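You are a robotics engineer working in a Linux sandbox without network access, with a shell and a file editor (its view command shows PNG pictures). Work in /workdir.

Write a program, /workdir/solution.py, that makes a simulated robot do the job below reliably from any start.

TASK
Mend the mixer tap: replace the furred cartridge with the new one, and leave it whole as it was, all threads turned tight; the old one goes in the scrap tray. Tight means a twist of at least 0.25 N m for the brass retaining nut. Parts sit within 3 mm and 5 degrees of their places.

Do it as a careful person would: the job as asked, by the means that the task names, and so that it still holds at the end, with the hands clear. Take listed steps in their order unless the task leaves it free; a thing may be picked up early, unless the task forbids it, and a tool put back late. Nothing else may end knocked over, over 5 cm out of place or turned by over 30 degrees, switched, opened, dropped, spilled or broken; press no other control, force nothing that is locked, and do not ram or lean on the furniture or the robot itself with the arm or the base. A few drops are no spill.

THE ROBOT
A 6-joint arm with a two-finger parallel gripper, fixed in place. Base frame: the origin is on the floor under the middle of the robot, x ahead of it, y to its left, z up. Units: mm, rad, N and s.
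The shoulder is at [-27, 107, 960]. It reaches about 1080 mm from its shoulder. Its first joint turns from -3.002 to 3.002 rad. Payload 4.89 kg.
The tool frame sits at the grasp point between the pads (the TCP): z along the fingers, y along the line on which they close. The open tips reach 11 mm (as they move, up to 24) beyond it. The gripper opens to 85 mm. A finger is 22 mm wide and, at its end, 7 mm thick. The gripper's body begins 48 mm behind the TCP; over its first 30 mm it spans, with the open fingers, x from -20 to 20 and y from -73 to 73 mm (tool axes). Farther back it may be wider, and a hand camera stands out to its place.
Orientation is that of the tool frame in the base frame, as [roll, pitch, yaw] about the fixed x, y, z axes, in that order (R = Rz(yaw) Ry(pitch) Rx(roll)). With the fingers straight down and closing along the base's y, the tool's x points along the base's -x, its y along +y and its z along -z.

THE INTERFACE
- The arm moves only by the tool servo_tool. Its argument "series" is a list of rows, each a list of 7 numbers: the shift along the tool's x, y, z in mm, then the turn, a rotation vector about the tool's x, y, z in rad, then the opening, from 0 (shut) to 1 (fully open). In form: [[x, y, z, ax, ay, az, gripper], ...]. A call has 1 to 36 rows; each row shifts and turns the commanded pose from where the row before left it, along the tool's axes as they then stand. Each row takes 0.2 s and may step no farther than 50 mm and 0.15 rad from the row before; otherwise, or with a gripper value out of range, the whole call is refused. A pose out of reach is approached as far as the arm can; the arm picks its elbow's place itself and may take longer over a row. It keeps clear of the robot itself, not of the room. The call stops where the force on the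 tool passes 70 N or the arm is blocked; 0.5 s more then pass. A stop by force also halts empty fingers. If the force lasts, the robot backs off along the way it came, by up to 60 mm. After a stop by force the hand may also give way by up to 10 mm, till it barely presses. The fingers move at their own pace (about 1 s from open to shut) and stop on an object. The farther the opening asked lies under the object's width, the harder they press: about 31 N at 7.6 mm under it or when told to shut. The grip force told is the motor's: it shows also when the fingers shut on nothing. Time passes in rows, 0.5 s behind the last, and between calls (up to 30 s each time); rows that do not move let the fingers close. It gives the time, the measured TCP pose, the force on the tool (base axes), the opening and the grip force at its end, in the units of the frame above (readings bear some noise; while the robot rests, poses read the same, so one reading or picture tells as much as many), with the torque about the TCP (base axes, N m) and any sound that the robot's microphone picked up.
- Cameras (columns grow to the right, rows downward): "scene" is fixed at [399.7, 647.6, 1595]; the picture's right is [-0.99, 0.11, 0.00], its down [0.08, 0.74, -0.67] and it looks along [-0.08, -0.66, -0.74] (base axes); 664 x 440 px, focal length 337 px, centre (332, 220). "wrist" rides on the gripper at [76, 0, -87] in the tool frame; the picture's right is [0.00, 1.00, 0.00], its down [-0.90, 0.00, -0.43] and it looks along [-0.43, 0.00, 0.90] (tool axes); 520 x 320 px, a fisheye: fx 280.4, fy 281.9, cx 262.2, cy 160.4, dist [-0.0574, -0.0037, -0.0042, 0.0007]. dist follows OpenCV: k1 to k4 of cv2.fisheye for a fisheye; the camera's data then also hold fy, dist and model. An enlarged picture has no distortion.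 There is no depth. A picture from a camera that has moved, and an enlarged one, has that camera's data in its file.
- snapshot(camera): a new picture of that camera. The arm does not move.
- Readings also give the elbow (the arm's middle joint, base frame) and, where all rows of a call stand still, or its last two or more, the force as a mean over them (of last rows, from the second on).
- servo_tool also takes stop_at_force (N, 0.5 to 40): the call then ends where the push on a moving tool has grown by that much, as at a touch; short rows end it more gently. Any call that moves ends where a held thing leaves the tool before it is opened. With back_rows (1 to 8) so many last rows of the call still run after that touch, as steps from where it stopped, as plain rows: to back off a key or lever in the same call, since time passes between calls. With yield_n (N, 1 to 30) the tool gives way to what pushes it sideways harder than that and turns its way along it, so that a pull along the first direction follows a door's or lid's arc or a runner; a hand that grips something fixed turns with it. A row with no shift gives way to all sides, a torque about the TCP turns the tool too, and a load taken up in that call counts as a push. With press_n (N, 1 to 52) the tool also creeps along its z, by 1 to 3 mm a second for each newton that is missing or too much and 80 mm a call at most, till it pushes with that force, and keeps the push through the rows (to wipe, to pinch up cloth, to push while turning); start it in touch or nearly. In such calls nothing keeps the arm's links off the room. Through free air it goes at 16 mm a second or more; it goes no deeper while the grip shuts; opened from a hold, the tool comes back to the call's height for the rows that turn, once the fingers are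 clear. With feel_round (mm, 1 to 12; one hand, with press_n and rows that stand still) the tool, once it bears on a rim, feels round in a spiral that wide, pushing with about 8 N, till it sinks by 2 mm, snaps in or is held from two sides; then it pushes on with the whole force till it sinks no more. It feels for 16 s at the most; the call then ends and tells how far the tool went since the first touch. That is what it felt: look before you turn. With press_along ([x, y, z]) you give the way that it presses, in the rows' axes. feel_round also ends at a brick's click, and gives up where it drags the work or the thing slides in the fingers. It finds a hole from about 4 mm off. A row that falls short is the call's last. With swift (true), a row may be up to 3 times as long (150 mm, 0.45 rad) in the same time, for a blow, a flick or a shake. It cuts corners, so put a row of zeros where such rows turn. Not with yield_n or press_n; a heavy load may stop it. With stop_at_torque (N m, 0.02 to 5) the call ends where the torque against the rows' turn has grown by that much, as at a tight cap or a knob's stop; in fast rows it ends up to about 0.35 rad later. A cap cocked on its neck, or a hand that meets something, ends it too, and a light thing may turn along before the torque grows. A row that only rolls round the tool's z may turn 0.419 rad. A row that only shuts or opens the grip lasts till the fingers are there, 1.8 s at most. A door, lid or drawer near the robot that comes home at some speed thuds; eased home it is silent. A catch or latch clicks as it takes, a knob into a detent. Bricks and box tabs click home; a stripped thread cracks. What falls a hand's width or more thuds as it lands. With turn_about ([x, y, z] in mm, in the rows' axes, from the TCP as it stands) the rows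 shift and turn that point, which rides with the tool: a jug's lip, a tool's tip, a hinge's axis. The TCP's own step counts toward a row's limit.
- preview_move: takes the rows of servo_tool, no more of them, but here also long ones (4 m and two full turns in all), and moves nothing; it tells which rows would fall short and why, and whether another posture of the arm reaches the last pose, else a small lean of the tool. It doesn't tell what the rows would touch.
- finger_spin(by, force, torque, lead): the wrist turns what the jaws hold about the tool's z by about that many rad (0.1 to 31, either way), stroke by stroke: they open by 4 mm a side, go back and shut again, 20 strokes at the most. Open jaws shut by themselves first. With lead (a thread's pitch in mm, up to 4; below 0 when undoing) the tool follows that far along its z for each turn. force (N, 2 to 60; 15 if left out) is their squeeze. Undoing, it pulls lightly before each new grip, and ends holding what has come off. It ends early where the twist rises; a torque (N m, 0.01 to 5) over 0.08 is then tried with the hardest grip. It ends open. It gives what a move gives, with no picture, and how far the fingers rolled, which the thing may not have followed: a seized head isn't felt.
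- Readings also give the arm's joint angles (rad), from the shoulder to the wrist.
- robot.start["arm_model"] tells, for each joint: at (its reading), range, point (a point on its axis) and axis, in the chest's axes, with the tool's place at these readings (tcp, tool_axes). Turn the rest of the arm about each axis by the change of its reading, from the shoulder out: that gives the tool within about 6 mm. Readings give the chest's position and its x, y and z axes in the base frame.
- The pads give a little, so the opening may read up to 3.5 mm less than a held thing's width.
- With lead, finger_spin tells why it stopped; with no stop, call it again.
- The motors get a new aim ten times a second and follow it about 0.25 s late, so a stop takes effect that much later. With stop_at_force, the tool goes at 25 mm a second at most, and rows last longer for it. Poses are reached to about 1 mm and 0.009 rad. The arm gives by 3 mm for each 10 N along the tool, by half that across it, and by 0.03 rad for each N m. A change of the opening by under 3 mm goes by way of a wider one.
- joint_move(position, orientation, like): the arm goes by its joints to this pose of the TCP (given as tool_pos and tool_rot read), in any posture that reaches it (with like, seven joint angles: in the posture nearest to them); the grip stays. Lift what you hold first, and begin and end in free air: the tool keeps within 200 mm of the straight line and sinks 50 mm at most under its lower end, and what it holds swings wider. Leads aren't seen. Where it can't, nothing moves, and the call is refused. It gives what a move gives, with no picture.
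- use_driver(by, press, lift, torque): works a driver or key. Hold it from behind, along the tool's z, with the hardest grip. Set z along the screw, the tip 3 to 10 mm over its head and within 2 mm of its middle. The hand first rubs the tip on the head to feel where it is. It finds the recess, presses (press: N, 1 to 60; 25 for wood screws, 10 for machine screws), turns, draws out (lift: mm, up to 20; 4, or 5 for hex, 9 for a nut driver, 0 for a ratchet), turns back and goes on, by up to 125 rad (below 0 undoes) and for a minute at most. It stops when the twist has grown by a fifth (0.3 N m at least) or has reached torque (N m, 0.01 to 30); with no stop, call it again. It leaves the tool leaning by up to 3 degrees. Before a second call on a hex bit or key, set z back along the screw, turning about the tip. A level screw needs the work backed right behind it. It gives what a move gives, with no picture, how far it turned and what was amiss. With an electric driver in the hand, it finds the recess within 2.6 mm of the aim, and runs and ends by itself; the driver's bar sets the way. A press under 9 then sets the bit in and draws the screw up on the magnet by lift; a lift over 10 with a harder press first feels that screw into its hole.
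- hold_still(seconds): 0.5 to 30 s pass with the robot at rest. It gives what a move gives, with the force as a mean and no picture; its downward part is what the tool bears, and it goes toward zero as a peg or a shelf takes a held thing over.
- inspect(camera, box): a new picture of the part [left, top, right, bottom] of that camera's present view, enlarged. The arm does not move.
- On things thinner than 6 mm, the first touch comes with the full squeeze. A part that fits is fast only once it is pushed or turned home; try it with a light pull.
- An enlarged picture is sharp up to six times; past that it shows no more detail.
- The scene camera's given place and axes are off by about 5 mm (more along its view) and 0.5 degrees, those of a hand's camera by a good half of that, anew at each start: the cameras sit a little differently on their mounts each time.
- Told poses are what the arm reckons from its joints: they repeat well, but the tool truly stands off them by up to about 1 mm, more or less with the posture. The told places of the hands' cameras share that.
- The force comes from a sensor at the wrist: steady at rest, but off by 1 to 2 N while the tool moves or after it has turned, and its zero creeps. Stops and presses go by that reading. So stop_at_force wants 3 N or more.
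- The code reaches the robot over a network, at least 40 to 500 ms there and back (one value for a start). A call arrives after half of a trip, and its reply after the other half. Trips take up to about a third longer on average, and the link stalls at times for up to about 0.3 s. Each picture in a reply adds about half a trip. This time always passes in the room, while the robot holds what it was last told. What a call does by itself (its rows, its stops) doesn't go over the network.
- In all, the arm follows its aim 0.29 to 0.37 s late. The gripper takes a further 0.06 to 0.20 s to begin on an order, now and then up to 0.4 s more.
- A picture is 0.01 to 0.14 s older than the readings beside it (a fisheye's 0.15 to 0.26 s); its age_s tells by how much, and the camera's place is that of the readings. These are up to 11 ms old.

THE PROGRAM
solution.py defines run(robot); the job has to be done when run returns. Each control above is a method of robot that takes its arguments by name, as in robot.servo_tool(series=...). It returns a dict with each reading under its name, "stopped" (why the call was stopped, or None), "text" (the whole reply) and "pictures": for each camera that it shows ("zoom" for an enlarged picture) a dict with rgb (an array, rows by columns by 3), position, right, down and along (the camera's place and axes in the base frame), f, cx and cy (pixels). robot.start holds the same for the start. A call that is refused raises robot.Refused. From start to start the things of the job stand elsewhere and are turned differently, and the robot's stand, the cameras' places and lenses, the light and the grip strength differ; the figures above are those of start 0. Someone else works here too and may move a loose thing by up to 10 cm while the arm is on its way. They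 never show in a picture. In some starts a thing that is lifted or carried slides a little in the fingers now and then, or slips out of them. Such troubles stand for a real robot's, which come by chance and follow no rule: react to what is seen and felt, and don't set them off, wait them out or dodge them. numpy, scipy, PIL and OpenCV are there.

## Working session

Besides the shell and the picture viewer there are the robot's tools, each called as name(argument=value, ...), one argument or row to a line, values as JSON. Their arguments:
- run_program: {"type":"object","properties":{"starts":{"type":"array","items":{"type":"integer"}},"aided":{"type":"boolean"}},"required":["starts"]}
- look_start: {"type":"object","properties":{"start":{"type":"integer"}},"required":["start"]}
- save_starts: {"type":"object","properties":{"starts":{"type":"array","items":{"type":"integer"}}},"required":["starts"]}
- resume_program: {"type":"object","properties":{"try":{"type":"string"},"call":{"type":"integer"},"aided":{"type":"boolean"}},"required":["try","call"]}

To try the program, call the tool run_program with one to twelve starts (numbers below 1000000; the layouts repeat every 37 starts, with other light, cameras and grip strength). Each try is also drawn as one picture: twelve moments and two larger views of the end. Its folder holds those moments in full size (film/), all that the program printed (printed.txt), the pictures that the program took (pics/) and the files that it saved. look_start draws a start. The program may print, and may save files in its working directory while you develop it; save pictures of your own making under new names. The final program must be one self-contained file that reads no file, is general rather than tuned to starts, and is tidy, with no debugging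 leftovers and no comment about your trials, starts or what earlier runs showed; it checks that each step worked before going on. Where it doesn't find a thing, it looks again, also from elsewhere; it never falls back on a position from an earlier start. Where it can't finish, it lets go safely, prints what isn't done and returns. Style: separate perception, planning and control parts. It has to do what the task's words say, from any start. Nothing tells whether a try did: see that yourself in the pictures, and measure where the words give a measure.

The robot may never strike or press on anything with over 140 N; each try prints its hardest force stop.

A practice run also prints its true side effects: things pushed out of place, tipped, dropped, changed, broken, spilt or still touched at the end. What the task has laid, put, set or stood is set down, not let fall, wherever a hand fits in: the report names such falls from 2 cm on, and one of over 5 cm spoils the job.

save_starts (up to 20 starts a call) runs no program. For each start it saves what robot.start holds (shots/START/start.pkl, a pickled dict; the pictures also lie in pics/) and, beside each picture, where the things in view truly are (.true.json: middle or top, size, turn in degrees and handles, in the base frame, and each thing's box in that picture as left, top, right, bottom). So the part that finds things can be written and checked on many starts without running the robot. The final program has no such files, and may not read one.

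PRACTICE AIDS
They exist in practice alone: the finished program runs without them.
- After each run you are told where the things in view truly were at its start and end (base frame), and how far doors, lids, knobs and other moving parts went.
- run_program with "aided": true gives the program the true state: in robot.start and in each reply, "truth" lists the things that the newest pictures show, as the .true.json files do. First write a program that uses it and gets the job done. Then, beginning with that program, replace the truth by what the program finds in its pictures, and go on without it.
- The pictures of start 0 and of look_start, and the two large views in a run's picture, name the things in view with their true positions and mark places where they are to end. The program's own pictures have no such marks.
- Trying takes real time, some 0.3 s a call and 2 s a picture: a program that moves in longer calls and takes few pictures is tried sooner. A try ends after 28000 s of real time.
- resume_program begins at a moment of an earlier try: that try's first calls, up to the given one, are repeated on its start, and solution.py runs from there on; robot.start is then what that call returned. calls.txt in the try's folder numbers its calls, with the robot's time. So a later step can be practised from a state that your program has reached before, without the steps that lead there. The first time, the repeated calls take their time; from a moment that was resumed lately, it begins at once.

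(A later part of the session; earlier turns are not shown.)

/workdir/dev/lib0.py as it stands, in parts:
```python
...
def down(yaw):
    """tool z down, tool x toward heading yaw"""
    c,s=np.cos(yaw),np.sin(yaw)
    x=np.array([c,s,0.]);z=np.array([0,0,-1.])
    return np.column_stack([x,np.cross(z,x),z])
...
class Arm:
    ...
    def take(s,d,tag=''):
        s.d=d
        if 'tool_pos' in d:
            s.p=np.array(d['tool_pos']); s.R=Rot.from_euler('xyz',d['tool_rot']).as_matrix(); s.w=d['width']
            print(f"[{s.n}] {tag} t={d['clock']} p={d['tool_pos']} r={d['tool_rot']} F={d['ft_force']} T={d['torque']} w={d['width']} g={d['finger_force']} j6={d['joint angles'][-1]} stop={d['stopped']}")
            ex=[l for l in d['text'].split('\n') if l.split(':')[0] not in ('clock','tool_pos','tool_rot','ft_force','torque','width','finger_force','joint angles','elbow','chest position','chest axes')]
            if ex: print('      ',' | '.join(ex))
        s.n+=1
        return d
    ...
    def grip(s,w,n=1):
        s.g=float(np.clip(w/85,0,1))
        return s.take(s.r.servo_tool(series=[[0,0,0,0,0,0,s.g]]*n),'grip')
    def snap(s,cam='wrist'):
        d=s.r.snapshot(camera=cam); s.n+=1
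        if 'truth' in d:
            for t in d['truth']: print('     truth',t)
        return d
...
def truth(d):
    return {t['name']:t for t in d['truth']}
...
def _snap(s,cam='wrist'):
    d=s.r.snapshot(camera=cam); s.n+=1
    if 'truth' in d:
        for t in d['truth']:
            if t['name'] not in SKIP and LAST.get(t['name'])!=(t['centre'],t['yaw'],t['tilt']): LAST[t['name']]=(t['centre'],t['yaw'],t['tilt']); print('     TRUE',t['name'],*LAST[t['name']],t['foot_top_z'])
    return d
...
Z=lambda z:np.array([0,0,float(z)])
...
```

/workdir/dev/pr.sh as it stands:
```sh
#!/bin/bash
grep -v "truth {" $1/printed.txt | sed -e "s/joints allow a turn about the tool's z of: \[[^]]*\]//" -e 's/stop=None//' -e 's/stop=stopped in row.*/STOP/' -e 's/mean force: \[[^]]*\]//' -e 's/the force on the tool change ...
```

View /workdir/pics/a.png

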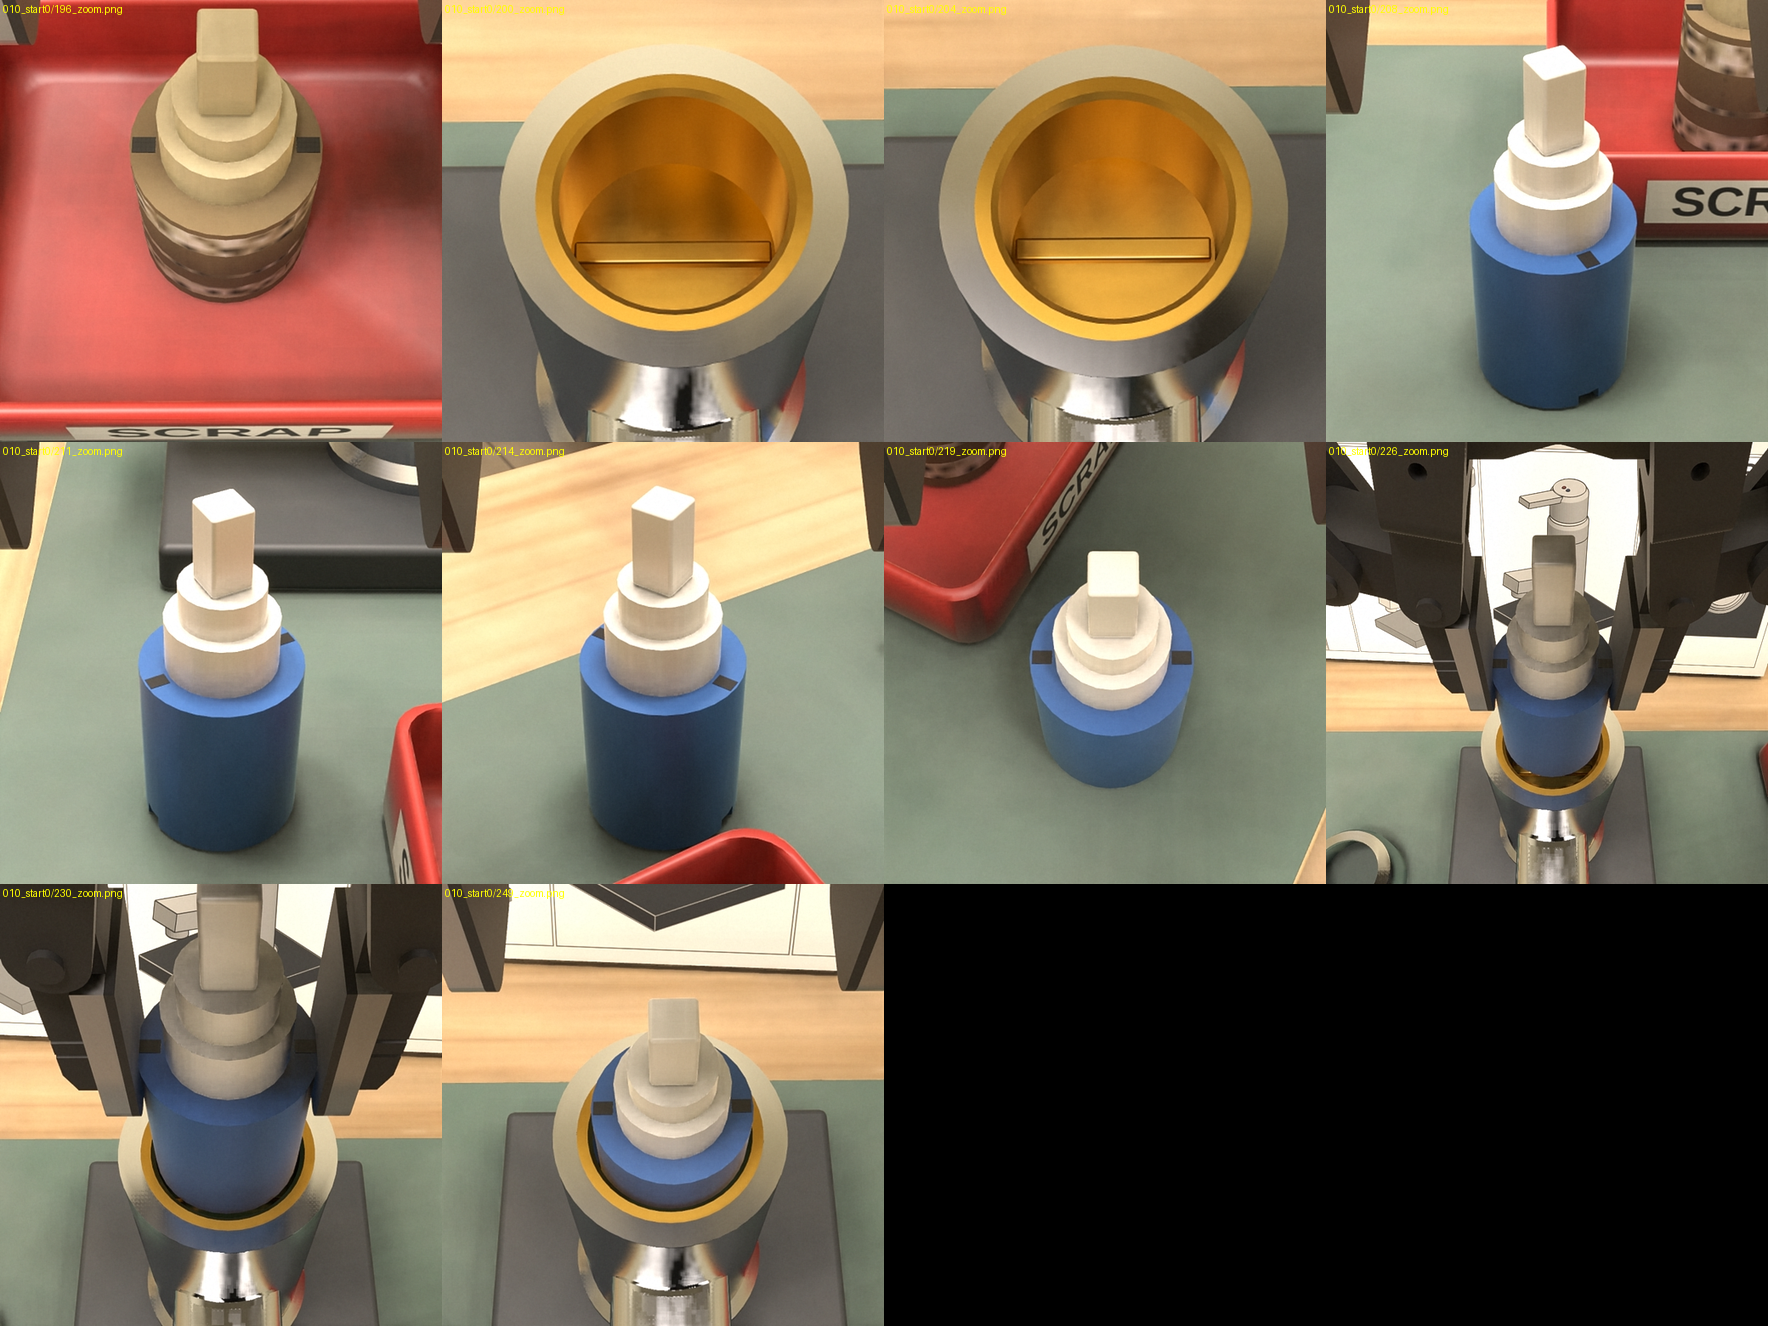

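```bash
cd /workdir; cat > dev/e4.py <<'E'
def run(robot):
    a=Arm(robot); a.g=62/85
    tap=np.array([830,375,0.]); R=down(np.pi)
    N=np.array([731,491,0.])
    a.go(N+Z(940),R); a.go(N+Z(810),R,sync=True); a.go(N+Z(773.5),R,sync=True,step=8)
    a.grip(20)
    a.go(N+Z(960),step=20); a.go(tap+Z(960),R,step=20); a.go(tap+Z(935),R,sync=True,step=8)
    a.snap()
    a.go(tap+Z(900),R,sync=True,step=2,stop_at_force=5); a.zat(tap+Z(890),45)
    a.take(robot.servo_tool(series=[[0,0,0,0,0,0,a.g]]*10,press_n=5),'press'); a.snap()
    a.roll(-3.0,press_n=5); a.snap()
    for k in range(7):
        d=a.roll(5.236,1.25,st=0.2,stop_at_torque=0.15); a.snap()
        if d['stopped']: break
        a.grip(60); a.roll(-5.236); a.grip(20)
    for k in range(8):
        d=a.roll(0.03); a.snap()
        if abs(d['torque'][2])>0.4: break
    a.zat(tap+Z(890),45)
E
cat dev/lib0.py dev/e4.py > solution.py; tail -3 runs/010_start0/calls.txt
```

```text
206 314.4 s servo_tool
207 314.7 s snapshot
208 315.1 s inspect
```

resume_program(
  try="010_start0",
  call=206,
  aided=true,
)

```text
start 0: the program ran to its end; ended at 400 s after 40 calls; force stops 0; side effects: mixer nut is still touched; picture: runs/011_start0/film.png
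truly, at the start (base frame, mm): new cartridge middle [763.0, 234.0, 789.0], turned 28.0 degrees; chrome dome cover middle [830.0, 375.0, 888.0], turned -90.0 degrees; tap lever middle [804.0, 375.0, 923.0], turned -90.0 degrees; scrap tray top [845.0, 180.0, 753.0], turned -90.0 degrees
truly, at the end (base frame, mm): new cartridge middle [830.0, 376.0, 887.0], turned -103.0 degrees; heat limiter ring middle [731.0, 571.0, 754.0], turned -90.0 degrees; brass retaining nut middle [830.0, 375.0, 885.0], turned -176.0 degrees; chrome dome cover middle [800.0, 490.0, 762.0], turned -90.0 degrees; tap lever middle [631.0, 536.0, 756.0], turned 179.0 degrees; furred cartridge middle [845.0, 180.0, 793.0], turned -90.0 degrees; scrap tray top [845.0, 180.0, 753.0], turned -90.0 degrees; mixer tap body middle [853.0, 370.0, 812.0], turned 77.0 degrees; tap repair work board middle [805.0, 375.0, 744.0], turned -90.0 degrees; mixer tap leaflet middle [1060.0, 417.0, 873.0], turned -93.0 degrees; scrap tray middle [845.0, 180.0, 764.0], turned -90.0 degrees
-0.349]
[26] roll 5.24 t=380.7 p=[830.0, 374.7, 901.3] r=[3.141, 0.002, 0.907] F=[-0.1, 4.1, 1.1] T=[-0.65, -0.04, -0.02] w=42.0 g=30.2 j6=2.531 stop=None
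       mean force: [-0.65, 4.14, 1.15] | joints allow a turn about the tool's z of: [0.524, -5.585]
     TRUE brass retaining nut [830.0, 375.0, 886.0] 22.0 0 [877.0, 895.0]
[28] grip t=382.6 p=[829.7, 374.6, 902.4] r=[3.133, -0.004, 0.907] F=[-1.9, 3.9, 0.8] T=[-0.61, -0.21, -0.02] w=60.1 g=0.1 j6=2.531 stop=None
       mean force: [-1.47, 3.92, 0.29] | joints allow a turn about the tool's z of: [0.524, -5.585]
[29] roll -5.24 t=386.9 p=[829.8, 374.6, 902.7] r=[-3.14, -0.002, -0.143] F=[0.6, -0.3, 0.1] T=[0.04, 0.09, -0.01] w=60.1 g=0.1 j6=-2.704 stop=None
       mean force: [0.17, -0.14, 0.13] | joints allow a turn about the tool's z of: [5.76, -0.349]
[30] grip t=388.6 p=[829.8, 374.7, 902.8] r=[-3.14, -0.002, -0.143] F=[0.1, 0.6, 0.0] T=[-0.03, -0.04, -0.01] w=42.0 g=30.8 j6=-2.704 stop=None
       mean force: [0.22, 0.09, 0.15] | joints allow a turn about the tool's z of: [5.76, -0.349]
[31] roll 5.24 t=393.2 p=[830.1, 374.7, 902.0] r=[-3.14, 0.002, 2.749] F=[-0.9, 2.6, 0.7] T=[-0.67, -0.29, -0.27] w=42.0 g=30.7 j6=0.689 stop=stopped in row 19: the torque grew by the amount asked; the commanded pose is now the measured one
       joints allow a turn about the tool's z of: [2.269, -3.665] | stopped in row 19: the torque grew by the amount asked; the commanded pose is now the measured one
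     TRUE brass retaining nut [830.0, 375.0, 885.0] -172.0 0 [877.0, 894.0]
[33] roll 0.03 t=395.2 p=[830.1, 374.7, 902.0] r=[-3.14, 0.002, 2.736] F=[-0.4, 2.8, 0.6] T=[-0.83, -0.2, 0.28] w=42.0 g=30.4 j6=0.702 stop=None
       mean force: [-1.24, 2.31, 0.7] | joints allow a turn about the tool's z of: [2.269, -3.665]
     TRUE brass retaining nut [830.0, 375.0, 885.0] -173.0 0 [877.0, 894.0]
[35] roll 0.03 t=397.1 p=[830.1, 374.7, 902.0] r=[-3.14, 0.0, 2.709] F=[-0.8, 1.3, 0.4] T=[-0.62, -0.2, 0.33] w=42.0 g=31.2 j6=0.73 stop=None
       mean force: [-1.25, 2.08, 0.78] | joints allow a turn about the tool's z of: [2.269, -3.665]
     TRUE brass retaining nut [830.0, 375.0, 885.0] -175.0 0 [877.0, 894.0]
[37] roll 0.03 t=399.0 p=[830.1, 374.7, 902.0] r=[-3.14, 0.0, 2.682] F=[-0.7, 3.1, 0.3] T=[-0.65, -0.23, 0.43] w=42.0 g=30.6 j6=0.756 stop=None
       mean force: [-0.96, 2.1, 0.85] | joints allow a turn about the tool's z of: [2.269, -3.84]
     TRUE brass retaining nut [830.0, 375.0, 885.0] -176.0 0 [877.0, 894.0]
```

```bash
cd /workdir; R=$(ls -d runs/* | tail -1); dev/pr.sh $R 250 | tail -n +8
```

```text
[7] go[830. 375. 935.] t=330.2 p=[829.6, 375.1, 934.8] r=[-3.138, -0.006, -3.136] F=[0.6, 0.6, -0.4] T=[-0.08, 0.06, 0.0] w=42.0 g=30.3 j6=0.291 
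     TRUE new cartridge [830.0, 375.0, 887.0] 91.0 0 [847.0, 927.0]
     TRUE heat limiter ring [731.0, 571.0, 754.0] -90.0 0 [749.0, 760.0]
     TRUE brass retaining nut [829.0, 375.0, 918.0] 30.0 1 [909.0, 927.0]
     TRUE chrome dome cover [800.0, 490.0, 762.0] -90.0 0 [749.0, 775.0]
     TRUE tap lever [631.0, 536.0, 756.0] 179.0 175 [731.0, 781.0]
     TRUE furred cartridge [845.0, 180.0, 793.0] -90.0 0 [753.0, 833.0]
[9] go[830. 375. 900.] t=334.9 p=[830.3, 374.9, 906.4] r=[-3.138, 0.003, 3.138] F=[-0.4, -0.1, 0.1] T=[0.06, -0.04, 0.02] w=42.0 g=30.4 j6=0.3 STOP
        | stopped in row 17: force
     TRUE brass retaining nut [830.0, 375.0, 890.0] 30.0 0 [881.0, 898.0]
[12] press t=338.6 p=[830.3, 374.9, 906.3] r=[-3.138, 0.003, 3.138] F=[-0.9, -0.2, 5.0] T=[0.04, 0.04, 0.01] w=42.0 g=30.8 j6=0.3 
[14] roll -3.00 t=342.2 p=[830.4, 375.3, 906.3] r=[-3.136, -0.002, -0.174] F=[0.9, -2.0, 4.4] T=[0.59, 0.12, -1.01] w=42.4 g=31.2 j6=-2.672 
     TRUE new cartridge [831.0, 376.0, 887.0] -103.0 0 [847.0, 927.0]
     TRUE brass retaining nut [831.0, 376.0, 890.0] -161.0 0 [881.0, 898.0]
     TRUE furred cartridge [846.0, 180.0, 793.0] -90.0 0 [753.0, 833.0]
[16] roll 5.24 t=349.3 p=[830.4, 374.9, 904.9] r=[3.141, 0.002, 0.906] F=[0.1, 4.5, 4.9] T=[-0.56, 0.17, 0.04] w=42.0 g=30.6 j6=2.532 
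     TRUE new cartridge [830.0, 376.0, 887.0] -102.0 0 [847.0, 927.0]
     TRUE brass retaining nut [830.0, 375.0, 889.0] -99.0 0 [880.0, 897.0]
     TRUE furred cartridge [845.0, 180.0, 793.0] -90.0 0 [753.0, 833.0]
[18] grip t=351.6 p=[830.5, 374.9, 904.9] r=[3.141, 0.003, 0.906] F=[-1.7, 3.9, 1.0] T=[-0.61, -0.21, 0.0] w=60.5 g=0.1 j6=2.532 
[19] roll -5.24 t=355.9 p=[829.9, 374.9, 902.5] r=[-3.141, -0.005, -0.143] F=[0.0, 0.3, -0.5] T=[-0.05, 0.01, 0.0] w=60.5 g=0.1 j6=-2.702 
[20] grip t=357.6 p=[829.9, 375.2, 902.7] r=[-3.14, -0.005, -0.143] F=[0.2, 1.6, 0.0] T=[-0.06, 0.02, 0.01] w=42.0 g=31.1 j6=-2.702 
[21] roll 5.24 t=365.2 p=[830.1, 374.7, 901.4] r=[-3.141, 0.002, 0.91] F=[0.6, 2.9, 1.5] T=[-0.64, 0.03, -0.04] w=42.0 g=31.0 j6=2.529 
     TRUE new cartridge [830.0, 376.0, 887.0] -103.0 0 [847.0, 927.0]
     TRUE brass retaining nut [830.0, 375.0, 887.0] -38.0 0 [879.0, 896.0]
[23] grip t=368.0 p=[830.0, 374.9, 902.3] r=[3.135, -0.002, 0.901] F=[-1.9, 3.0, 1.4] T=[-0.47, -0.23, -0.01] w=60.1 g=0.1 j6=2.539 
[24] roll -5.24 t=372.3 p=[829.9, 375.0, 902.4] r=[-3.142, -0.005, -0.138] F=[-0.2, -0.1, 0.0] T=[0.02, -0.04, -0.01] w=60.1 g=0.0 j6=-2.707 
[25] grip t=374.0 p=[829.9, 375.2, 902.5] r=[3.141, -0.005, -0.141] F=[0.1, 0.3, 0.5] T=[-0.03, -0.04, 0.02] w=42.0 g=30.6 j6=-2.704 
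[26] roll 5.24 t=380.7 p=[830.0, 374.7, 901.3] r=[3.141, 0.002, 0.907] F=[-0.1, 4.1, 1.1] T=[-0.65, -0.04, -0.02] w=42.0 g=30.2 j6=2.531 
     TRUE brass retaining nut [830.0, 375.0, 886.0] 22.0 0 [877.0, 895.0]
[28] grip t=382.6 p=[829.7, 374.6, 902.4] r=[3.133, -0.004, 0.907] F=[-1.9, 3.9, 0.8] T=[-0.61, -0.21, -0.02] w=60.1 g=0.1 j6=2.531 
[29] roll -5.24 t=386.9 p=[829.8, 374.6, 902.7] r=[-3.14, -0.002, -0.143] F=[0.6, -0.3, 0.1] T=[0.04, 0.09, -0.01] w=60.1 g=0.1 j6=-2.704 
[30] grip t=388.6 p=[829.8, 374.7, 902.8] r=[-3.14, -0.002, -0.143] F=[0.1, 0.6, 0.0] T=[-0.03, -0.04, -0.01] w=42.0 g=30.8 j6=-2.704 
[31] roll 5.24 t=393.2 p=[830.1, 374.7, 902.0] r=[-3.14, 0.002, 2.749] F=[-0.9, 2.6, 0.7] T=[-0.67, -0.29, -0.27] w=42.0 g=30.7 j6=0.689 STOP
        | stopped in row 19: the torque grew by the amount asked; the commanded pose is now the measured one
     TRUE brass retaining nut [830.0, 375.0, 885.0] -172.0 0 [877.0, 894.0]
[33] roll 0.03 t=395.2 p=[830.1, 374.7, 902.0] r=[-3.14, 0.002, 2.736] F=[-0.4, 2.8, 0.6] T=[-0.83, -0.2, 0.28] w=42.0 g=30.4 j6=0.702 
     TRUE brass retaining nut [830.0, 375.0, 885.0] -173.0 0 [877.0, 894.0]
[35] roll 0.03 t=397.1 p=[830.1, 374.7, 902.0] r=[-3.14, 0.0, 2.709] F=[-0.8, 1.3, 0.4] T=[-0.62, -0.2, 0.33] w=42.0 g=31.2 j6=0.73 
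     TRUE brass retaining nut [830.0, 375.0, 885.0] -175.0 0 [877.0, 894.0]
[37] roll 0.03 t=399.0 p=[830.1, 374.7, 902.0] r=[-3.14, 0.0, 2.682] F=[-0.7, 3.1, 0.3] T=[-0.65, -0.23, 0.43] w=42.0 g=30.6 j6=0.756 
     TRUE brass retaining nut [830.0, 375.0, 885.0] -176.0 0 [877.0, 894.0]
```

```bash
cd /workdir; cat > dev/e5.py <<'E'
class Lost(Exception): pass
def run(robot):
    a=Arm(robot); T=truth(robot.start)
    tap=np.array(T['chrome dome cover']['centre'])*[1,1,0]; h=np.radians(T['tap lever']['yaw']-90); R=down(h)
    U=np.array([np.cos(h),np.sin(h),0]); V=np.array([np.sin(h),-np.cos(h),0])
    NM=dict(lever='tap lever',ring='heat limiter ring',dome='chrome dome cover',nut='brass retaining nut',old='furred cartridge',new='new cartridge')
    GZ=dict(lever=925,ring=926,dome=899,nut=901,old=901,new=901); W=dict(lever=49,ring=32,dome=54,nut=42,old=35,new=35)
    FOOT=dict(lever=902,ring=901,dome=875,nut=877,old=847,new=847)
    SP=dict(lever=(190,130,740),ring=(90,110,749),dome=(20,120,749),nut=(90,200,749))
    def tr(n,snap=False):
        if snap or NM[n] not in truth(a.d): a.d=dict(a.d,truth=a.snap()['truth'])
        return truth(a.d).get(NM[n])
    def check(n,tag):
        t=tr(n)
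        if t: print('HELD',n,tag,np.round(a.R.T@(np.array(t['centre'])-a.p),1),t['tilt'],t['yaw'],'t',a.d['clock'])
        if a.w<W[n]-5:
            a.take(robot.hold_still(seconds=2)); a.go(a.p*[.9,.9,0]+Z(1000),sync=True); t=tr(n,True)
            if not t: a.snap('scene')
            print('LOST',n,tag,t,'tap',tap); raise Lost()
    def put(n,P,z):
        check(n,'lifted')
        a.go(P+Z(960),R,step=20); check(n,'over')
        z+=GZ[n]-FOOT[n]
        a.go(P+Z(z+8),R,step=20,sync=True); check(n,'down')
        a.go(P+Z(z-6),R,step=2,stop_at_force=4,sync=True); a.grip(W[n]+16); a.go(P+Z(950),R); a.go(tap+Z(965),R,sync=True)
    def take(n):
        a.go(tap+Z(GZ[n]+30),R,g=(W[n]+16)/85,sync=True,still=1); a.go(tap+Z(GZ[n]),R,step=8,sync=True); a.grip(W[n]-15)
    def fetch(n,Rg=R):
        t=tr(n,True); P=np.array(t['centre'])*[1,1,0]-(U*25.5 if n=='lever' else 0)
        a.go(P+Z(950),R,g=(W[n]+18)/85,sync=True); a.go(P+Z(870),Rg)
        t=tr(n,True); P2=np.array(t['centre'])*[1,1,0]-(U*25.5 if n=='lever' else 0)
        if np.linalg.norm(P-P2)>3: print('MOVED',n,P,P2,t); a.go(P2+Z(870),Rg)
        P=P2; z=t['foot_top_z'][0]+GZ[n]-FOOT[n]
        a.go(P+Z(z),Rg,sync=True,step=12); a.grip(W[n]-15); check(n,'gripped')
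        a.go(P+Z(958),step=20); check(n,'up')
        a.go(tap+Z(965),R,step=20,sync=True); check(n,'above')
    def press(n,f):
        a.go(tap+Z(GZ[n]+32),R,step=5,sync=True); a.go(tap+Z(GZ[n]+32),R,step=5,sync=True)
        a.go(tap+Z(GZ[n]-3),R,step=2,stop_at_force=5); check(n,'touch')
        a.take(robot.servo_tool(series=[[0,0,0,0,0,0,a.g]]*20,press_n=f),'press'); a.sync(); check(n,'pressed'); print('FOOT',n,tr(n))
    def leave(n):
        a.grip(W[n]+16); a.go(tap+Z(970),R,sync=True); print('SEAT',n,tr(n))
    try:
        a.go(tap*.9+Z(1050),R); a.go(tap+Z(990),R,sync=True); a.snap()
        for n in ('lever','ring','dome'):
            take(n); a.go(a.cp+Z(10),step=2); a.go(tap+Z(965),step=10)
            put(n,tap+U*SP[n][0]+V*SP[n][1],SP[n][2])
        take('nut')
        for k in range(5):
            a.grip(60); j=a.d['joint angles'][-1]; by=np.floor((2.95-j)/(np.pi/3))*np.pi/3; a.roll(by); a.grip(27)
            a.shift(0,0,-1); a.roll(-0.15,st=0.03); d=a.roll(-5.236+.15,-2.2,st=0.25,stop_at_torque=0.3)
            f0=a.d['ft_force'][2]; z0=a.p[2]; a.shift(0,0,-3)
            if a.p[2]-z0>1.5: break
            a.shift(0,0,3)
        a.go(a.cp*[1,1,0]+Z(965),step=6); a.roll(np.angle(np.exp(1j*(np.arctan2(a.R[1,0],a.R[0,0])-h-np.pi*.8)))+np.pi*.8); 
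        put('nut',tap+U*90+V*200,749)
        take('old'); a.go(tap+Z(965),step=6); a.snap()
        tray=[t for t in a.snap()['truth'] if t['name']=='scrap tray'][0]; print('TRAY',tray)
        put('old',np.array(tray.get('top',tray.get('centre')))*[1,1,0],753)
        t=tr('new',True); y=np.radians(t['yaw']+90); y=h+(y-h+np.pi/2)%np.pi-np.pi/2
        fetch('new',down(y)); press('new',10); leave('new')
        fetch('nut'); a.roll(-2.2); a.go(tap+Z(925),step=5); a.go(tap+Z(900),step=2,stop_at_force=5,sync=True); check('nut','touch')
        for k in range(6):
            by=min(5.236,2.95-a.d['joint angles'][-1])
            d=a.roll(by,0 if k==0 else by/6.283*1.5,st=0.2,stop_at_torque=0.15,**({'press_n':5} if k==0 else {})); check('nut','turn')
            if d['stopped']: break
            a.grip(60); a.roll(-5.236); a.grip(27)
        for k in range(12):
            d=a.roll(0.03)
            if d['torque'][2]>0.5: break
        a.grip(60); a.go(a.p+Z(60),sync=True); a.roll(-a.d['joint angles'][-1]); leave('nut')
        for n,f in (('dome',14),('ring',6),('lever',20)):
            fetch(n); press(n,f); leave(n)
        a.snap(); print('DONE')
    except Lost: pass
    print(' '*2600)
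E
cat dev/lib0.py dev/e5.py > solution.py
```

```text
(no output)
```

run_program(
  starts=[0,1,7],
  aided=true,
)

```text
start 0: the program ran to its end; ended at 406 s after 181 calls; force stops 0; side effects: none; picture: runs/012_start0/film.png
truly, at the start (base frame, mm): new cartridge middle [763.0, 234.0, 789.0], turned 28.0 degrees; chrome dome cover middle [830.0, 375.0, 888.0], turned -90.0 degrees; tap lever middle [804.0, 375.0, 923.0], turned -90.0 degrees; scrap tray top [845.0, 180.0, 753.0], turned -90.0 degrees
truly, at the end (base frame, mm): chrome dome cover middle [830.0, 375.0, 888.0], turned -90.0 degrees; tap lever middle [805.0, 375.0, 923.0], turned -89.0 degrees; furred cartridge middle [846.0, 181.0, 793.0], turned -90.0 degrees; scrap tray top [845.0, 180.0, 753.0], turned -90.0 degrees; mixer tap body middle [807.0, 375.0, 812.0], turned -90.0 degrees; tap repair work board middle [805.0, 375.0, 744.0], turned -90.0 degrees; mixer tap leaflet middle [1060.0, 417.0, 873.0], turned -93.0 degrees; scrap tray middle [845.0, 180.0, 764.0], turned -90.0 degrees

start 1: the program ran to its end; ended at 198 s after 102 calls; force stops 0; side effects: none; picture: runs/012_start1/film.png
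truly, at the start (base frame, mm): new cartridge middle [668.0, -337.0, 789.0], turned 128.0 degrees; chrome dome cover middle [852.0, -322.0, 888.0], turned -135.0 degrees; tap lever middle [834.0, -304.0, 923.0], turned -135.0 degrees; scrap tray top [725.0, -470.0, 753.0], turned -135.0 degrees
truly, at the end (base frame, mm): new cartridge middle [624.0, -283.0, 758.0], turned 38.0 degrees; brass retaining nut middle [930.0, -117.0, 758.0], turned 165.0 degrees; chrome dome cover middle [922.0, -223.0, 762.0], turned -135.0 degrees; tap lever middle [792.0, -78.0, 761.0], turned -135.0 degrees; furred cartridge middle [726.0, -472.0, 793.0], turned -134.0 degrees; scrap tray top [725.0, -471.0, 753.0], turned -135.0 degrees; scrap tray middle [725.0, -471.0, 764.0], turned -135.0 degrees; mixer tap body middle [836.0, -306.0, 812.0], turned -135.0 degrees; tap repair work board middle [835.0, -305.0, 744.0], turned -135.0 degrees

start 7: the program ran to its end; ended at 357 s after 178 calls; force stops 0; side effects: none; picture: runs/012_start7/film.png
truly, at the start (base frame, mm): new cartridge middle [670.0, -367.0, 789.0], turned -31.0 degrees; chrome dome cover middle [817.0, -357.0, 888.0], turned -135.0 degrees; tap lever middle [799.0, -339.0, 923.0], turned -135.0 degrees; scrap tray top [630.0, -466.0, 753.0], turned -144.0 degrees
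truly, at the end (base frame, mm): chrome dome cover middle [817.0, -358.0, 889.0], turned -135.0 degrees; tap lever middle [799.0, -339.0, 923.0], turned -135.0 degrees; furred cartridge middle [631.0, -466.0, 793.0], turned -135.0 degrees; scrap tray top [630.0, -466.0, 753.0], turned -144.0 degrees; mixer tap body middle [800.0, -341.0, 812.0], turned -135.0 degrees; tap repair work board middle [799.0, -339.0, 744.0], turned -135.0 degrees; scrap tray middle [630.0, -466.0, 764.0], turned -144.0 degrees; mixer tap leaflet middle [961.0, -592.0, 873.0], turned -134.0 degrees
```

```bash
cd /workdir; for R in $(ls -d runs/* | tail -3); do echo $R; grep -E "HELD|LOST|MOVED|SEAT|DONE|Error" $R/printed.txt | sed -e "s/'size': \[[^]]*\], //" -e "s/'name': '[^']*', //" | tr '\n' ';' | sed 's/HELD //g; s/  */ /g'; echo; done
```

```text
runs/012_start0
lever lifted [26.4 0.8 2.8] 0 -90.0 t 12.8;lever over [25.7 0.1 2.4] 0 -90.0 t 16.1;lever down [25.8 0. 2.1] 1 -90.0 t 19.0;ring lifted [-0.4 1.1 19.8] 1 -90.0 t 34.7;ring over [ 0.3 0.7 20.2] 1 -90.0 t 37.6;ring down [-0.5 0.6 18.5] 0 -99.0 t 40.3;dome lifted [ 0.6 0.4 11.6] 0 -90.0 t 56.7;dome over [ 1.2 0.3 11.1] 0 -90.0 t 59.0;dome down [ 0.4 0.8 11.1] 1 -90.0 t 61.6;nut lifted [-0. 0.8 21.3] 0 -151.0 t 165.9;nut over [ 0.5 0.5 21.6] 0 -150.0 t 169.0;nut down [-0. 0.8 21.9] 0 -150.0 t 171.7;old lifted [ 0.3 0.7 13.9] 0 -90.0 t 186.6;old over [-0.7 0.1 14.2] 0 -90.0 t 190.3;old down [-0.3 0.7 14.5] 0 -90.0 t 192.8;new gripped [-0.4 -0.2 14.4] 0 28.0 t 211.1;new up [-0.5 0.2 14.6] 0 28.0 t 213.6;new above [-0.4 0.3 14.6] 0 90.0 t 216.1;new touch [-0.9 0.1 14.5] 1 90.0 t 224.2;new pressed [-0.7 0.1 14.4] 0 90.0 t 229.1;SEAT new {'centre': [831.0, 375.0, 887.0], 'yaw': 90.0, 'tilt': 0, 'foot_top_z': [847.0, 927.0]};nut gripped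 [ 0.7 0.2 14.4] 0 -150.0 t 241.0;nut up [ 1.1 0.4 14.2] 0 -150.0 t 243.9;nut above [ 1. 0.4 14.2] 0 -150.0 t 247.2;nut touch [ 0.7 -0.4 14.3] 0 -24.0 t 256.0;nut turn [ 0.6 -0.6 14.5] 0 58.0 t 262.3;nut turn [-0.4 -0.4 13.7] 0 118.0 t 276.5;nut turn [-0.4 -0.6 14.8] 0 178.0 t 290.5;nut turn [ 0.3 -0.4 16. ] 0 -35.0 t 302.9;SEAT nut {'centre': [830.0, 375.0, 885.0], 'yaw': -38.0, 'tilt': 0, 'foot_top_z': [877.0, 894.0]};dome gripped [ 0.1 0.8 10.2] 0 -90.0 t 324.1;dome up [ 0.2 0.1 10.5] 0 -90.0 t 327.0;dome above [ 0.8 0.4 10.5] 0 -90.0 t 329.3;dome touch [ 0.7 0.3 10.2] 0 -90.0 t 337.5;dome pressed [ 0.7 0.1 10.1] 0 -90.0 t 342.4;SEAT dome {'centre': [830.0, 375.0, 888.0], 'yaw': -90.0, 'tilt': 0, 'foot_top_z': [875.0, 901.0]};ring gripped [ 0.6 0.4 20.6] 0 -100.0 t 354.1;ring up [ 0.7 0.2 19.7] 0 -100.0 t 357.0;ring above [ 0.1 0.5 20.3] 0 -100.0 t 359.5;ring touch [ 0.4 0.1 20.4] 0 -100.0 t 366.7;ring pressed [ 0.4 0.1 20.4] 0 -100.0 t 371.6;SEAT ring {'centre': [830.0, 375.0, 906.0], 'yaw': -100.0, 'tilt': 0, 'foot_top_z': [901.0, 912.0]};lever gripped [25.7 0.7 1.4] 0 -89.0 t 383.5;lever up [26.1 0.4 2.1] 0 -89.0 t 386.4;lever above [26.5 -0.4 1.5] 0 -89.0 t 389.7;lever touch [25.5 0.1 1.5] 0 -89.0 t 396.6;lever pressed [25.6 0.2 1.4] 0 -89.0 t 401.4;SEAT lever {'centre': [805.0, 375.0, 923.0], 'yaw': -89.0, 'tilt': 0, 'foot_top_z': [902.0, 944.0]};DONE;
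runs/012_start1
lever lifted [25.8 -0.8 3. ] 0 -135.0 t 13.3;lever over [26. 0.1 2.5] 0 -135.0 t 16.5;lever down [26.7 0.1 4.5] 3 -135.0 t 19.2;ring lifted [ 0.7 -0.7 18.6] 0 -135.0 t 35.0;ring over [ 1.1 -0.6 18.9] 0 -135.0 t 37.6;ring down [ 0.7 0.2 18.7] 0 -135.0 t 40.2;dome lifted [ 0.6 -0.1 10.9] 0 -135.0 t 54.7;dome over [ 0.7 -0.6 11.3] 0 -135.0 t 57.0;dome down [ 0.5 -0.5 10.9] 1 -135.0 t 59.5;nut lifted [ 0. -0.6 21.7] 0 165.0 t 149.1;nut over [-0.5 -0.4 21.7] 0 164.0 t 152.9;nut down [-0.5 -0.6 21.3] 0 165.0 t 156.3;old lifted [-0.8 -0.7 14.5] 0 -135.0 t 169.6;old over [-0.5 -0.7 14. ] 0 -135.0 t 172.9;old down [-0.9 -1.3 13.8] 1 -134.0 t 175.2;new gripped [ 0.6 -1.1 13.5] 0 129.0 t 191.3;new up [ 0.9 69.3 151.1] 90 38.0 t 193.4;LOST new up {'centre': [624.0, -283.0, 758.0], 'yaw': 38.0, 'tilt': 90, 'foot_top_z': [738.0, 777.0]} tap [ 852. -322. 0.];
runs/012_start7
lever lifted [25.9 -0.5 1.5] 0 -135.0 t 12.4;lever over [27.1 -0.6 2.3] 0 -135.0 t 15.6;lever down [26.2 0. 3.8] 2 -136.0 t 18.4;ring lifted [ 0.7 -1. 19.7] 0 -135.0 t 32.9;ring over [ 0.4 -0.2 18.9] 0 -135.0 t 35.5;ring down [ 0.2 -0.5 19.6] 0 -136.0 t 38.0;dome lifted [ 0.8 -0.4 11.7] 0 -135.0 t 52.7;dome over [-0.5 -0.7 11.8] 0 -135.0 t 54.9;dome down [-0.2 -0.4 11.7] 0 -135.0 t 57.5;nut lifted [-0.1 -0.9 20.6] 0 165.0 t 161.0;nut over [ 0.4 -0.2 20.8] 0 164.0 t 164.0;nut down [ 0.1 -0.5 20.9] 0 165.0 t 166.7;old lifted [-0.7 -0.3 14.5] 1 -135.0 t 180.5;old over [-0.1 -0.8 14.1] 1 -135.0 t 183.9;old down [-0.2 -0.7 14. ] 1 -135.0 t 186.3;new gripped [ 0.2 -0. 14.1] 0 -31.0 t 203.9;new up [ 0.4 0. 13.8] 0 -31.0 t 206.3;new above [ 0.7 -0.6 13.6] 0 45.0 t 209.1;new touch [ 0.6 -0.3 14.1] 1 45.0 t 216.7;new pressed [ 0.2 -0.9 14. ] 0 45.0 t 221.4;SEAT new {'centre': [817.0, -358.0, 887.0], 'yaw': 45.0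, 'tilt': 0, 'foot_top_z': [847.0, 927.0]};nut gripped [-0.3 0.1 15.2] 0 165.0 t 232.2;nut up [ 0.1 -0.8 15.4] 0 165.0 t 235.0;nut above [-0.1 -0.9 15.9] 0 165.0 t 238.0;nut touch [ 1.1 0.2 15.4] 0 -69.0 t 246.0;nut turn [ 0.1 -1. 16. ] 0 -169.0 t 249.8;SEAT nut {'centre': [817.0, -358.0, 889.0], 'yaw': 171.0, 'tilt': 0, 'foot_top_z': [881.0, 898.0]};dome gripped [-0.5 -0.4 11.1] 0 -135.0 t 280.6;dome up [-0.4 -0.3 11.7] 0 -135.0 t 283.4;dome above [-0.9 -0.5 11.1] 0 -135.0 t 285.6;dome touch [-0.3 -0.6 11.8] 0 -135.0 t 293.3;dome pressed [-0.3 -0.6 11.7] 0 -135.0 t 298.1;SEAT dome {'centre': [817.0, -358.0, 889.0], 'yaw': -135.0, 'tilt': 0, 'foot_top_z': [876.0, 902.0]};ring gripped [-0. 0.1 19.2] 0 -136.0 t 308.0;ring up [-0.1 -1.2 20. ] 0 -136.0 t 310.8;ring above [ 0.2 -1.4 19.4] 0 -136.0 t 313.2;ring touch [ 0.1 -1.1 20. ] 0 -136.0 t 319.8;ring pressed [-0.4 -0.5 20. ] 0 -136.0 t 324.5;SEAT ring {'centre': [816.0, -358.0, 906.0], 'yaw': -136.0, 'tilt': 0, 'foot_top_z': [901.0, 912.0]};lever gripped [25.8 -0.2 1.4] 0 -136.0 t 336.9;lever up [26.2 0.4 1.3] 0 -136.0 t 339.7;lever above [26.1 -0. 1.9] 0 -135.0 t 342.9;lever touch [26.2 -0.2 1. ] 0 -135.0 t 348.5;lever pressed [26.5 -0.2 0.1] 0 -135.0 t 353.3;SEAT lever {'centre': [799.0, -339.0, 923.0], 'yaw': -135.0, 'tilt': 0, 'foot_top_z': [902.0, 944.0]};DONE;
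```

```bash
cd /workdir; dev/pr.sh runs/012_start7 210 | awk '/HELD nut above/,/SEAT nut/' | sed 's/ g=[0-9.]*//' | head -34; echo; dev/pr.sh runs/012_start7 210 | awk '/HELD dome down/,/HELD nut lifted/' | sed 's/ g=[0-9.]*//; s/r=\[[^]]*\]//' | tail -24; grep -h "heard" runs/012_start0/printed.txt | grep -o "heard.*" | tr '\n' ';'
```

```text
HELD nut above [-0.1 -0.9 15.9] 0 165.0 t 238.0
[115] roll -2.20 t=240.6 p=[815.8, -357.0, 964.8] r=[3.14, 0.002, -1.737] F=[-2.9, 6.4, -2.7] T=[-0.85, -0.51, -0.15] w=41.9 j6=-2.009 
[116] go[ 817. -357.  925.] t=242.9 p=[817.9, -357.0, 925.1] r=[3.14, 0.002, -1.727] F=[-2.7, 6.0, -2.1] T=[-0.81, -0.5, -0.14] w=41.9 j6=-2.014 
[117] go[ 817. -357.  900.] t=246.0 p=[817.4, -357.0, 905.4] r=[3.141, 0.002, -1.727] F=[-0.2, 0.2, -0.2] T=[0.0, -0.08, 0.01] w=41.9 j6=-2.016 STOP
        | stopped in row 12: force
HELD nut touch [ 1.1  0.2 15.4] 0 -69.0 t 246.0
[118] roll 4.97 t=249.8 p=[817.3, -357.1, 905.0] r=[3.14, 0.004, 2.815] F=[2.9, -4.6, 1.7] T=[0.64, 0.46, 0.07] w=41.9 j6=-0.276 STOP
        | stopped in row 10: the torque grew by the amount asked; the commanded pose is now the measured one
HELD nut turn [ 0.1 -1.  16. ] 0 -169.0 t 249.8
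[119] roll 0.03 t=251.2 p=[817.3, -357.1, 905.0] r=[3.14, 0.004, 2.789] F=[2.4, -4.7, 1.5] T=[0.64, 0.42, 0.15] w=41.9 j6=-0.25 
[120] roll 0.03 t=252.6 p=[817.3, -357.1, 905.0] r=[3.14, 0.002, 2.761] F=[2.5, -4.9, 1.4] T=[0.66, 0.46, 0.15] w=41.9 j6=-0.222 
[121] roll 0.03 t=254.0 p=[817.3, -357.1, 905.0] r=[3.14, 0.002, 2.73] F=[2.7, -5.0, 1.0] T=[0.66, 0.49, 0.16] w=41.9 j6=-0.19 
[122] roll 0.03 t=255.4 p=[817.3, -357.1, 905.0] r=[3.14, 0.002, 2.702] F=[2.6, -5.3, 1.3] T=[0.72, 0.48, 0.16] w=41.9 j6=-0.162 
[123] roll 0.03 t=256.8 p=[817.3, -357.1, 905.0] r=[3.14, 0.002, 2.669] F=[2.5, -5.5, 1.2] T=[0.74, 0.46, 0.16] w=41.9 j6=-0.129 
[124] roll 0.03 t=258.1 p=[817.3, -357.1, 905.0] r=[3.14, 0.002, 2.642] F=[2.5, -5.4, 1.2] T=[0.74, 0.47, 0.17] w=41.9 j6=-0.103 
[125] roll 0.03 t=259.5 p=[817.3, -357.1, 905.0] r=[3.14, 0.002, 2.611] F=[2.5, -5.3, 1.5] T=[0.71, 0.48, 0.16] w=41.9 j6=-0.072 
[126] roll 0.03 t=260.9 p=[817.3, -357.1, 905.0] r=[3.14, 0.002, 2.583] F=[2.3, -5.5, 1.5] T=[0.75, 0.44, 0.17] w=41.9 j6=-0.044 
[127] roll 0.03 t=262.3 p=[817.3, -357.1, 905.0] r=[3.14, 0.002, 2.55] F=[2.5, -5.7, 1.4] T=[0.75, 0.47, 0.18] w=41.9 j6=-0.01 
[128] roll 0.03 t=263.7 p=[817.3, -357.1, 904.9] r=[3.14, 0.002, 2.522] F=[2.6, -5.6, 1.5] T=[0.76, 0.49, 0.17] w=41.9 j6=0.017 
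[129] roll 0.03 t=265.1 p=[817.3, -357.1, 904.9] r=[3.14, 0.002, 2.487] F=[2.5, -5.6, 1.8] T=[0.76, 0.46, 0.18] w=41.9 j6=0.052 
[130] roll 0.03 t=266.5 p=[817.3, -357.1, 904.9] r=[3.14, 0.001, 2.463] F=[2.5, -5.7, 1.4] T=[0.78, 0.47, 0.19] w=41.9 j6=0.077 
[131] grip t=267.8 p=[817.3, -357.2, 905.0] r=[3.14, 0.001, 2.463] F=[2.5, -5.8, 1.5] T=[0.78, 0.47, 0.15] w=60.5 j6=0.077 
[132] go[ 817.3 -357.2  965. ] t=269.0 p=[817.5, -357.1, 964.6] r=[3.14, 0.003, 2.463] F=[2.4, -6.0, 1.0] T=[0.8, 0.45, 0.12] w=60.5 j6=0.077 
[133] roll -0.08 t=270.4 p=[817.5, -357.1, 965.0] r=[3.14, 0.002, 2.533] F=[2.5, -5.7, 1.2] T=[0.75, 0.47, 0.13] w=60.5 j6=0.007 
[134] grip t=272.0 p=[817.5, -357.1, 965.0] r=[3.14, 0.002, 2.533] F=[2.5, -5.5, 1.3] T=[0.74, 0.47, 0.13] w=58.0 j6=0.007 
[135] go[ 817. -357.  970.] t=273.2 p=[816.6, -357.2, 970.1] r=[3.14, 0.003, 2.36] F=[2.7, -5.9, 1.1] T=[0.78, 0.5, 0.13] w=58.0 j6=0.18 
SEAT nut {'name': 'brass retaining nut', 'centre': [817.0, -358.0, 889.0], 'size': [42.0, 48.0, 17.0], 'yaw': 171.0, 'tilt': 0, 'foot_top_z': [881.0, 898.0]}

[51] grip t=95.9 p=[817.5, -356.7, 903.8]  F=[-1.2, 1.8, -0.1] T=[0.01, -0.04, 0.0] w=41.9 j6=2.278 
[52] shift t=97.3 p=[817.5, -356.7, 903.8]  F=[-0.8, 2.8, -0.2] T=[0.06, -0.05, 0.0] w=41.9 j6=2.278 
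[53] roll -0.15 t=99.5 p=[817.5, -356.8, 903.8]  F=[-1.1, 3.8, -0.5] T=[-0.11, -0.04, -0.05] w=41.9 j6=2.138 
[54] roll -5.09 t=107.3 p=[817.4, -356.8, 904.9]  F=[-6.2, 12.0, -7.5] T=[-1.57, -0.98, -0.27] w=41.9 j6=-2.955 
[55] shift t=108.7 p=[817.5, -356.8, 904.9]  F=[-6.4, 11.9, -15.7] T=[-1.56, -0.95, -0.27] w=41.9 j6=-2.955 
[56] shift t=110.0 p=[817.5, -356.8, 904.9]  F=[-7.5, 12.4, -10.5] T=[-1.5, -0.93, -0.26] w=41.9 j6=-2.955 
[57] grip t=112.2 p=[817.5, -356.8, 904.9]  F=[-5.3, 11.6, -3.2] T=[-1.56, -0.96, -0.26] w=60.5 j6=-2.955 
[58] roll 5.24 t=116.4 p=[817.6, -357.3, 906.9]  F=[0.2, 0.0, 0.4] T=[0.0, 0.03, 0.01] w=60.5 j6=2.279 
[59] grip t=118.0 p=[817.5, -357.0, 907.0]  F=[-0.4, 1.4, 0.8] T=[0.06, 0.03, 0.01] w=41.9 j6=2.278 
[60] shift t=120.3 p=[817.5, -357.0, 907.1]  F=[0.0, -0.5, -2.3] T=[0.07, 0.0, 0.01] w=41.9 j6=2.278 
[61] roll -0.15 t=122.5 p=[817.5, -357.0, 907.1]  F=[-0.7, 0.2, -3.2] T=[0.01, -0.01, -0.02] w=41.9 j6=2.129 
[62] roll -5.09 t=129.5 p=[817.4, -356.9, 908.7]  F=[-6.7, 12.3, -9.8] T=[-1.6, -1.01, -0.26] w=41.9 j6=-2.957 
[63] shift t=130.9 p=[817.4, -357.0, 908.7]  F=[-6.9, 12.4, -15.3] T=[-1.61, -1.0, -0.26] w=41.9 j6=-2.957 
[64] shift t=132.3 p=[817.4, -357.0, 908.7]  F=[-6.9, 12.6, -10.4] T=[-1.6, -0.96, -0.26] w=41.9 j6=-2.957 
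[65] grip t=135.4 p=[817.5, -357.0, 907.5]  F=[-5.5, 12.1, -3.5] T=[-1.63, -1.0, -0.26] w=60.5 j6=-2.957 
[66] roll 5.24 t=139.6 p=[817.1, -357.3, 909.7]  F=[-0.2, -0.1, -0.3] T=[0.02, -0.03, 0.0] w=60.5 j6=2.278 
[67] grip t=140.9 p=[817.1, -357.1, 909.9]  F=[-0.1, 0.6, 0.1] T=[0.05, 0.04, 0.0] w=41.9 j6=2.278 
[68] shift t=143.2 p=[817.1, -357.1, 909.9]  F=[-0.2, 0.1, -3.7] T=[0.01, 0.01, 0.0] w=41.9 j6=2.278 
[69] roll -0.15 t=145.4 p=[817.1, -357.2, 910.0]  F=[-0.7, 0.7, -4.2] T=[-0.07, 0.02, -0.02] w=41.9 j6=2.129 
[70] roll -5.09 t=154.1 p=[817.2, -357.4, 913.7]  F=[-5.3, 11.4, -3.8] T=[-1.53, -0.99, -0.26] w=41.9 j6=-2.957 
[71] shift t=155.4 p=[817.5, -357.5, 916.0]  F=[-5.8, 11.7, -4.1] T=[-1.55, -1.02, -0.25] w=41.9 j6=-2.957 
[72] go[ 817.5 -357.5  965. ] t=158.0 p=[817.5, -357.2, 964.6]  F=[-5.3, 11.3, -4.2] T=[-1.5, -0.98, -0.26] w=41.9 j6=-2.957 
[73] roll 3.14 t=161.0 p=[817.6, -357.3, 964.6]  F=[-2.1, 3.7, -1.4] T=[-0.49, -0.37, -0.08] w=41.9 j6=0.175 
HELD nut lifted [-0.1 -0.9 20.6] 0 165.0 t 161.0
heard: pop;heard: pop;heard: snap | stopped in row 18: the force on the tool changed by as much as was asked; the commanded pose now lies on the row's line, as far along as the tool got;heard: snap;
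```

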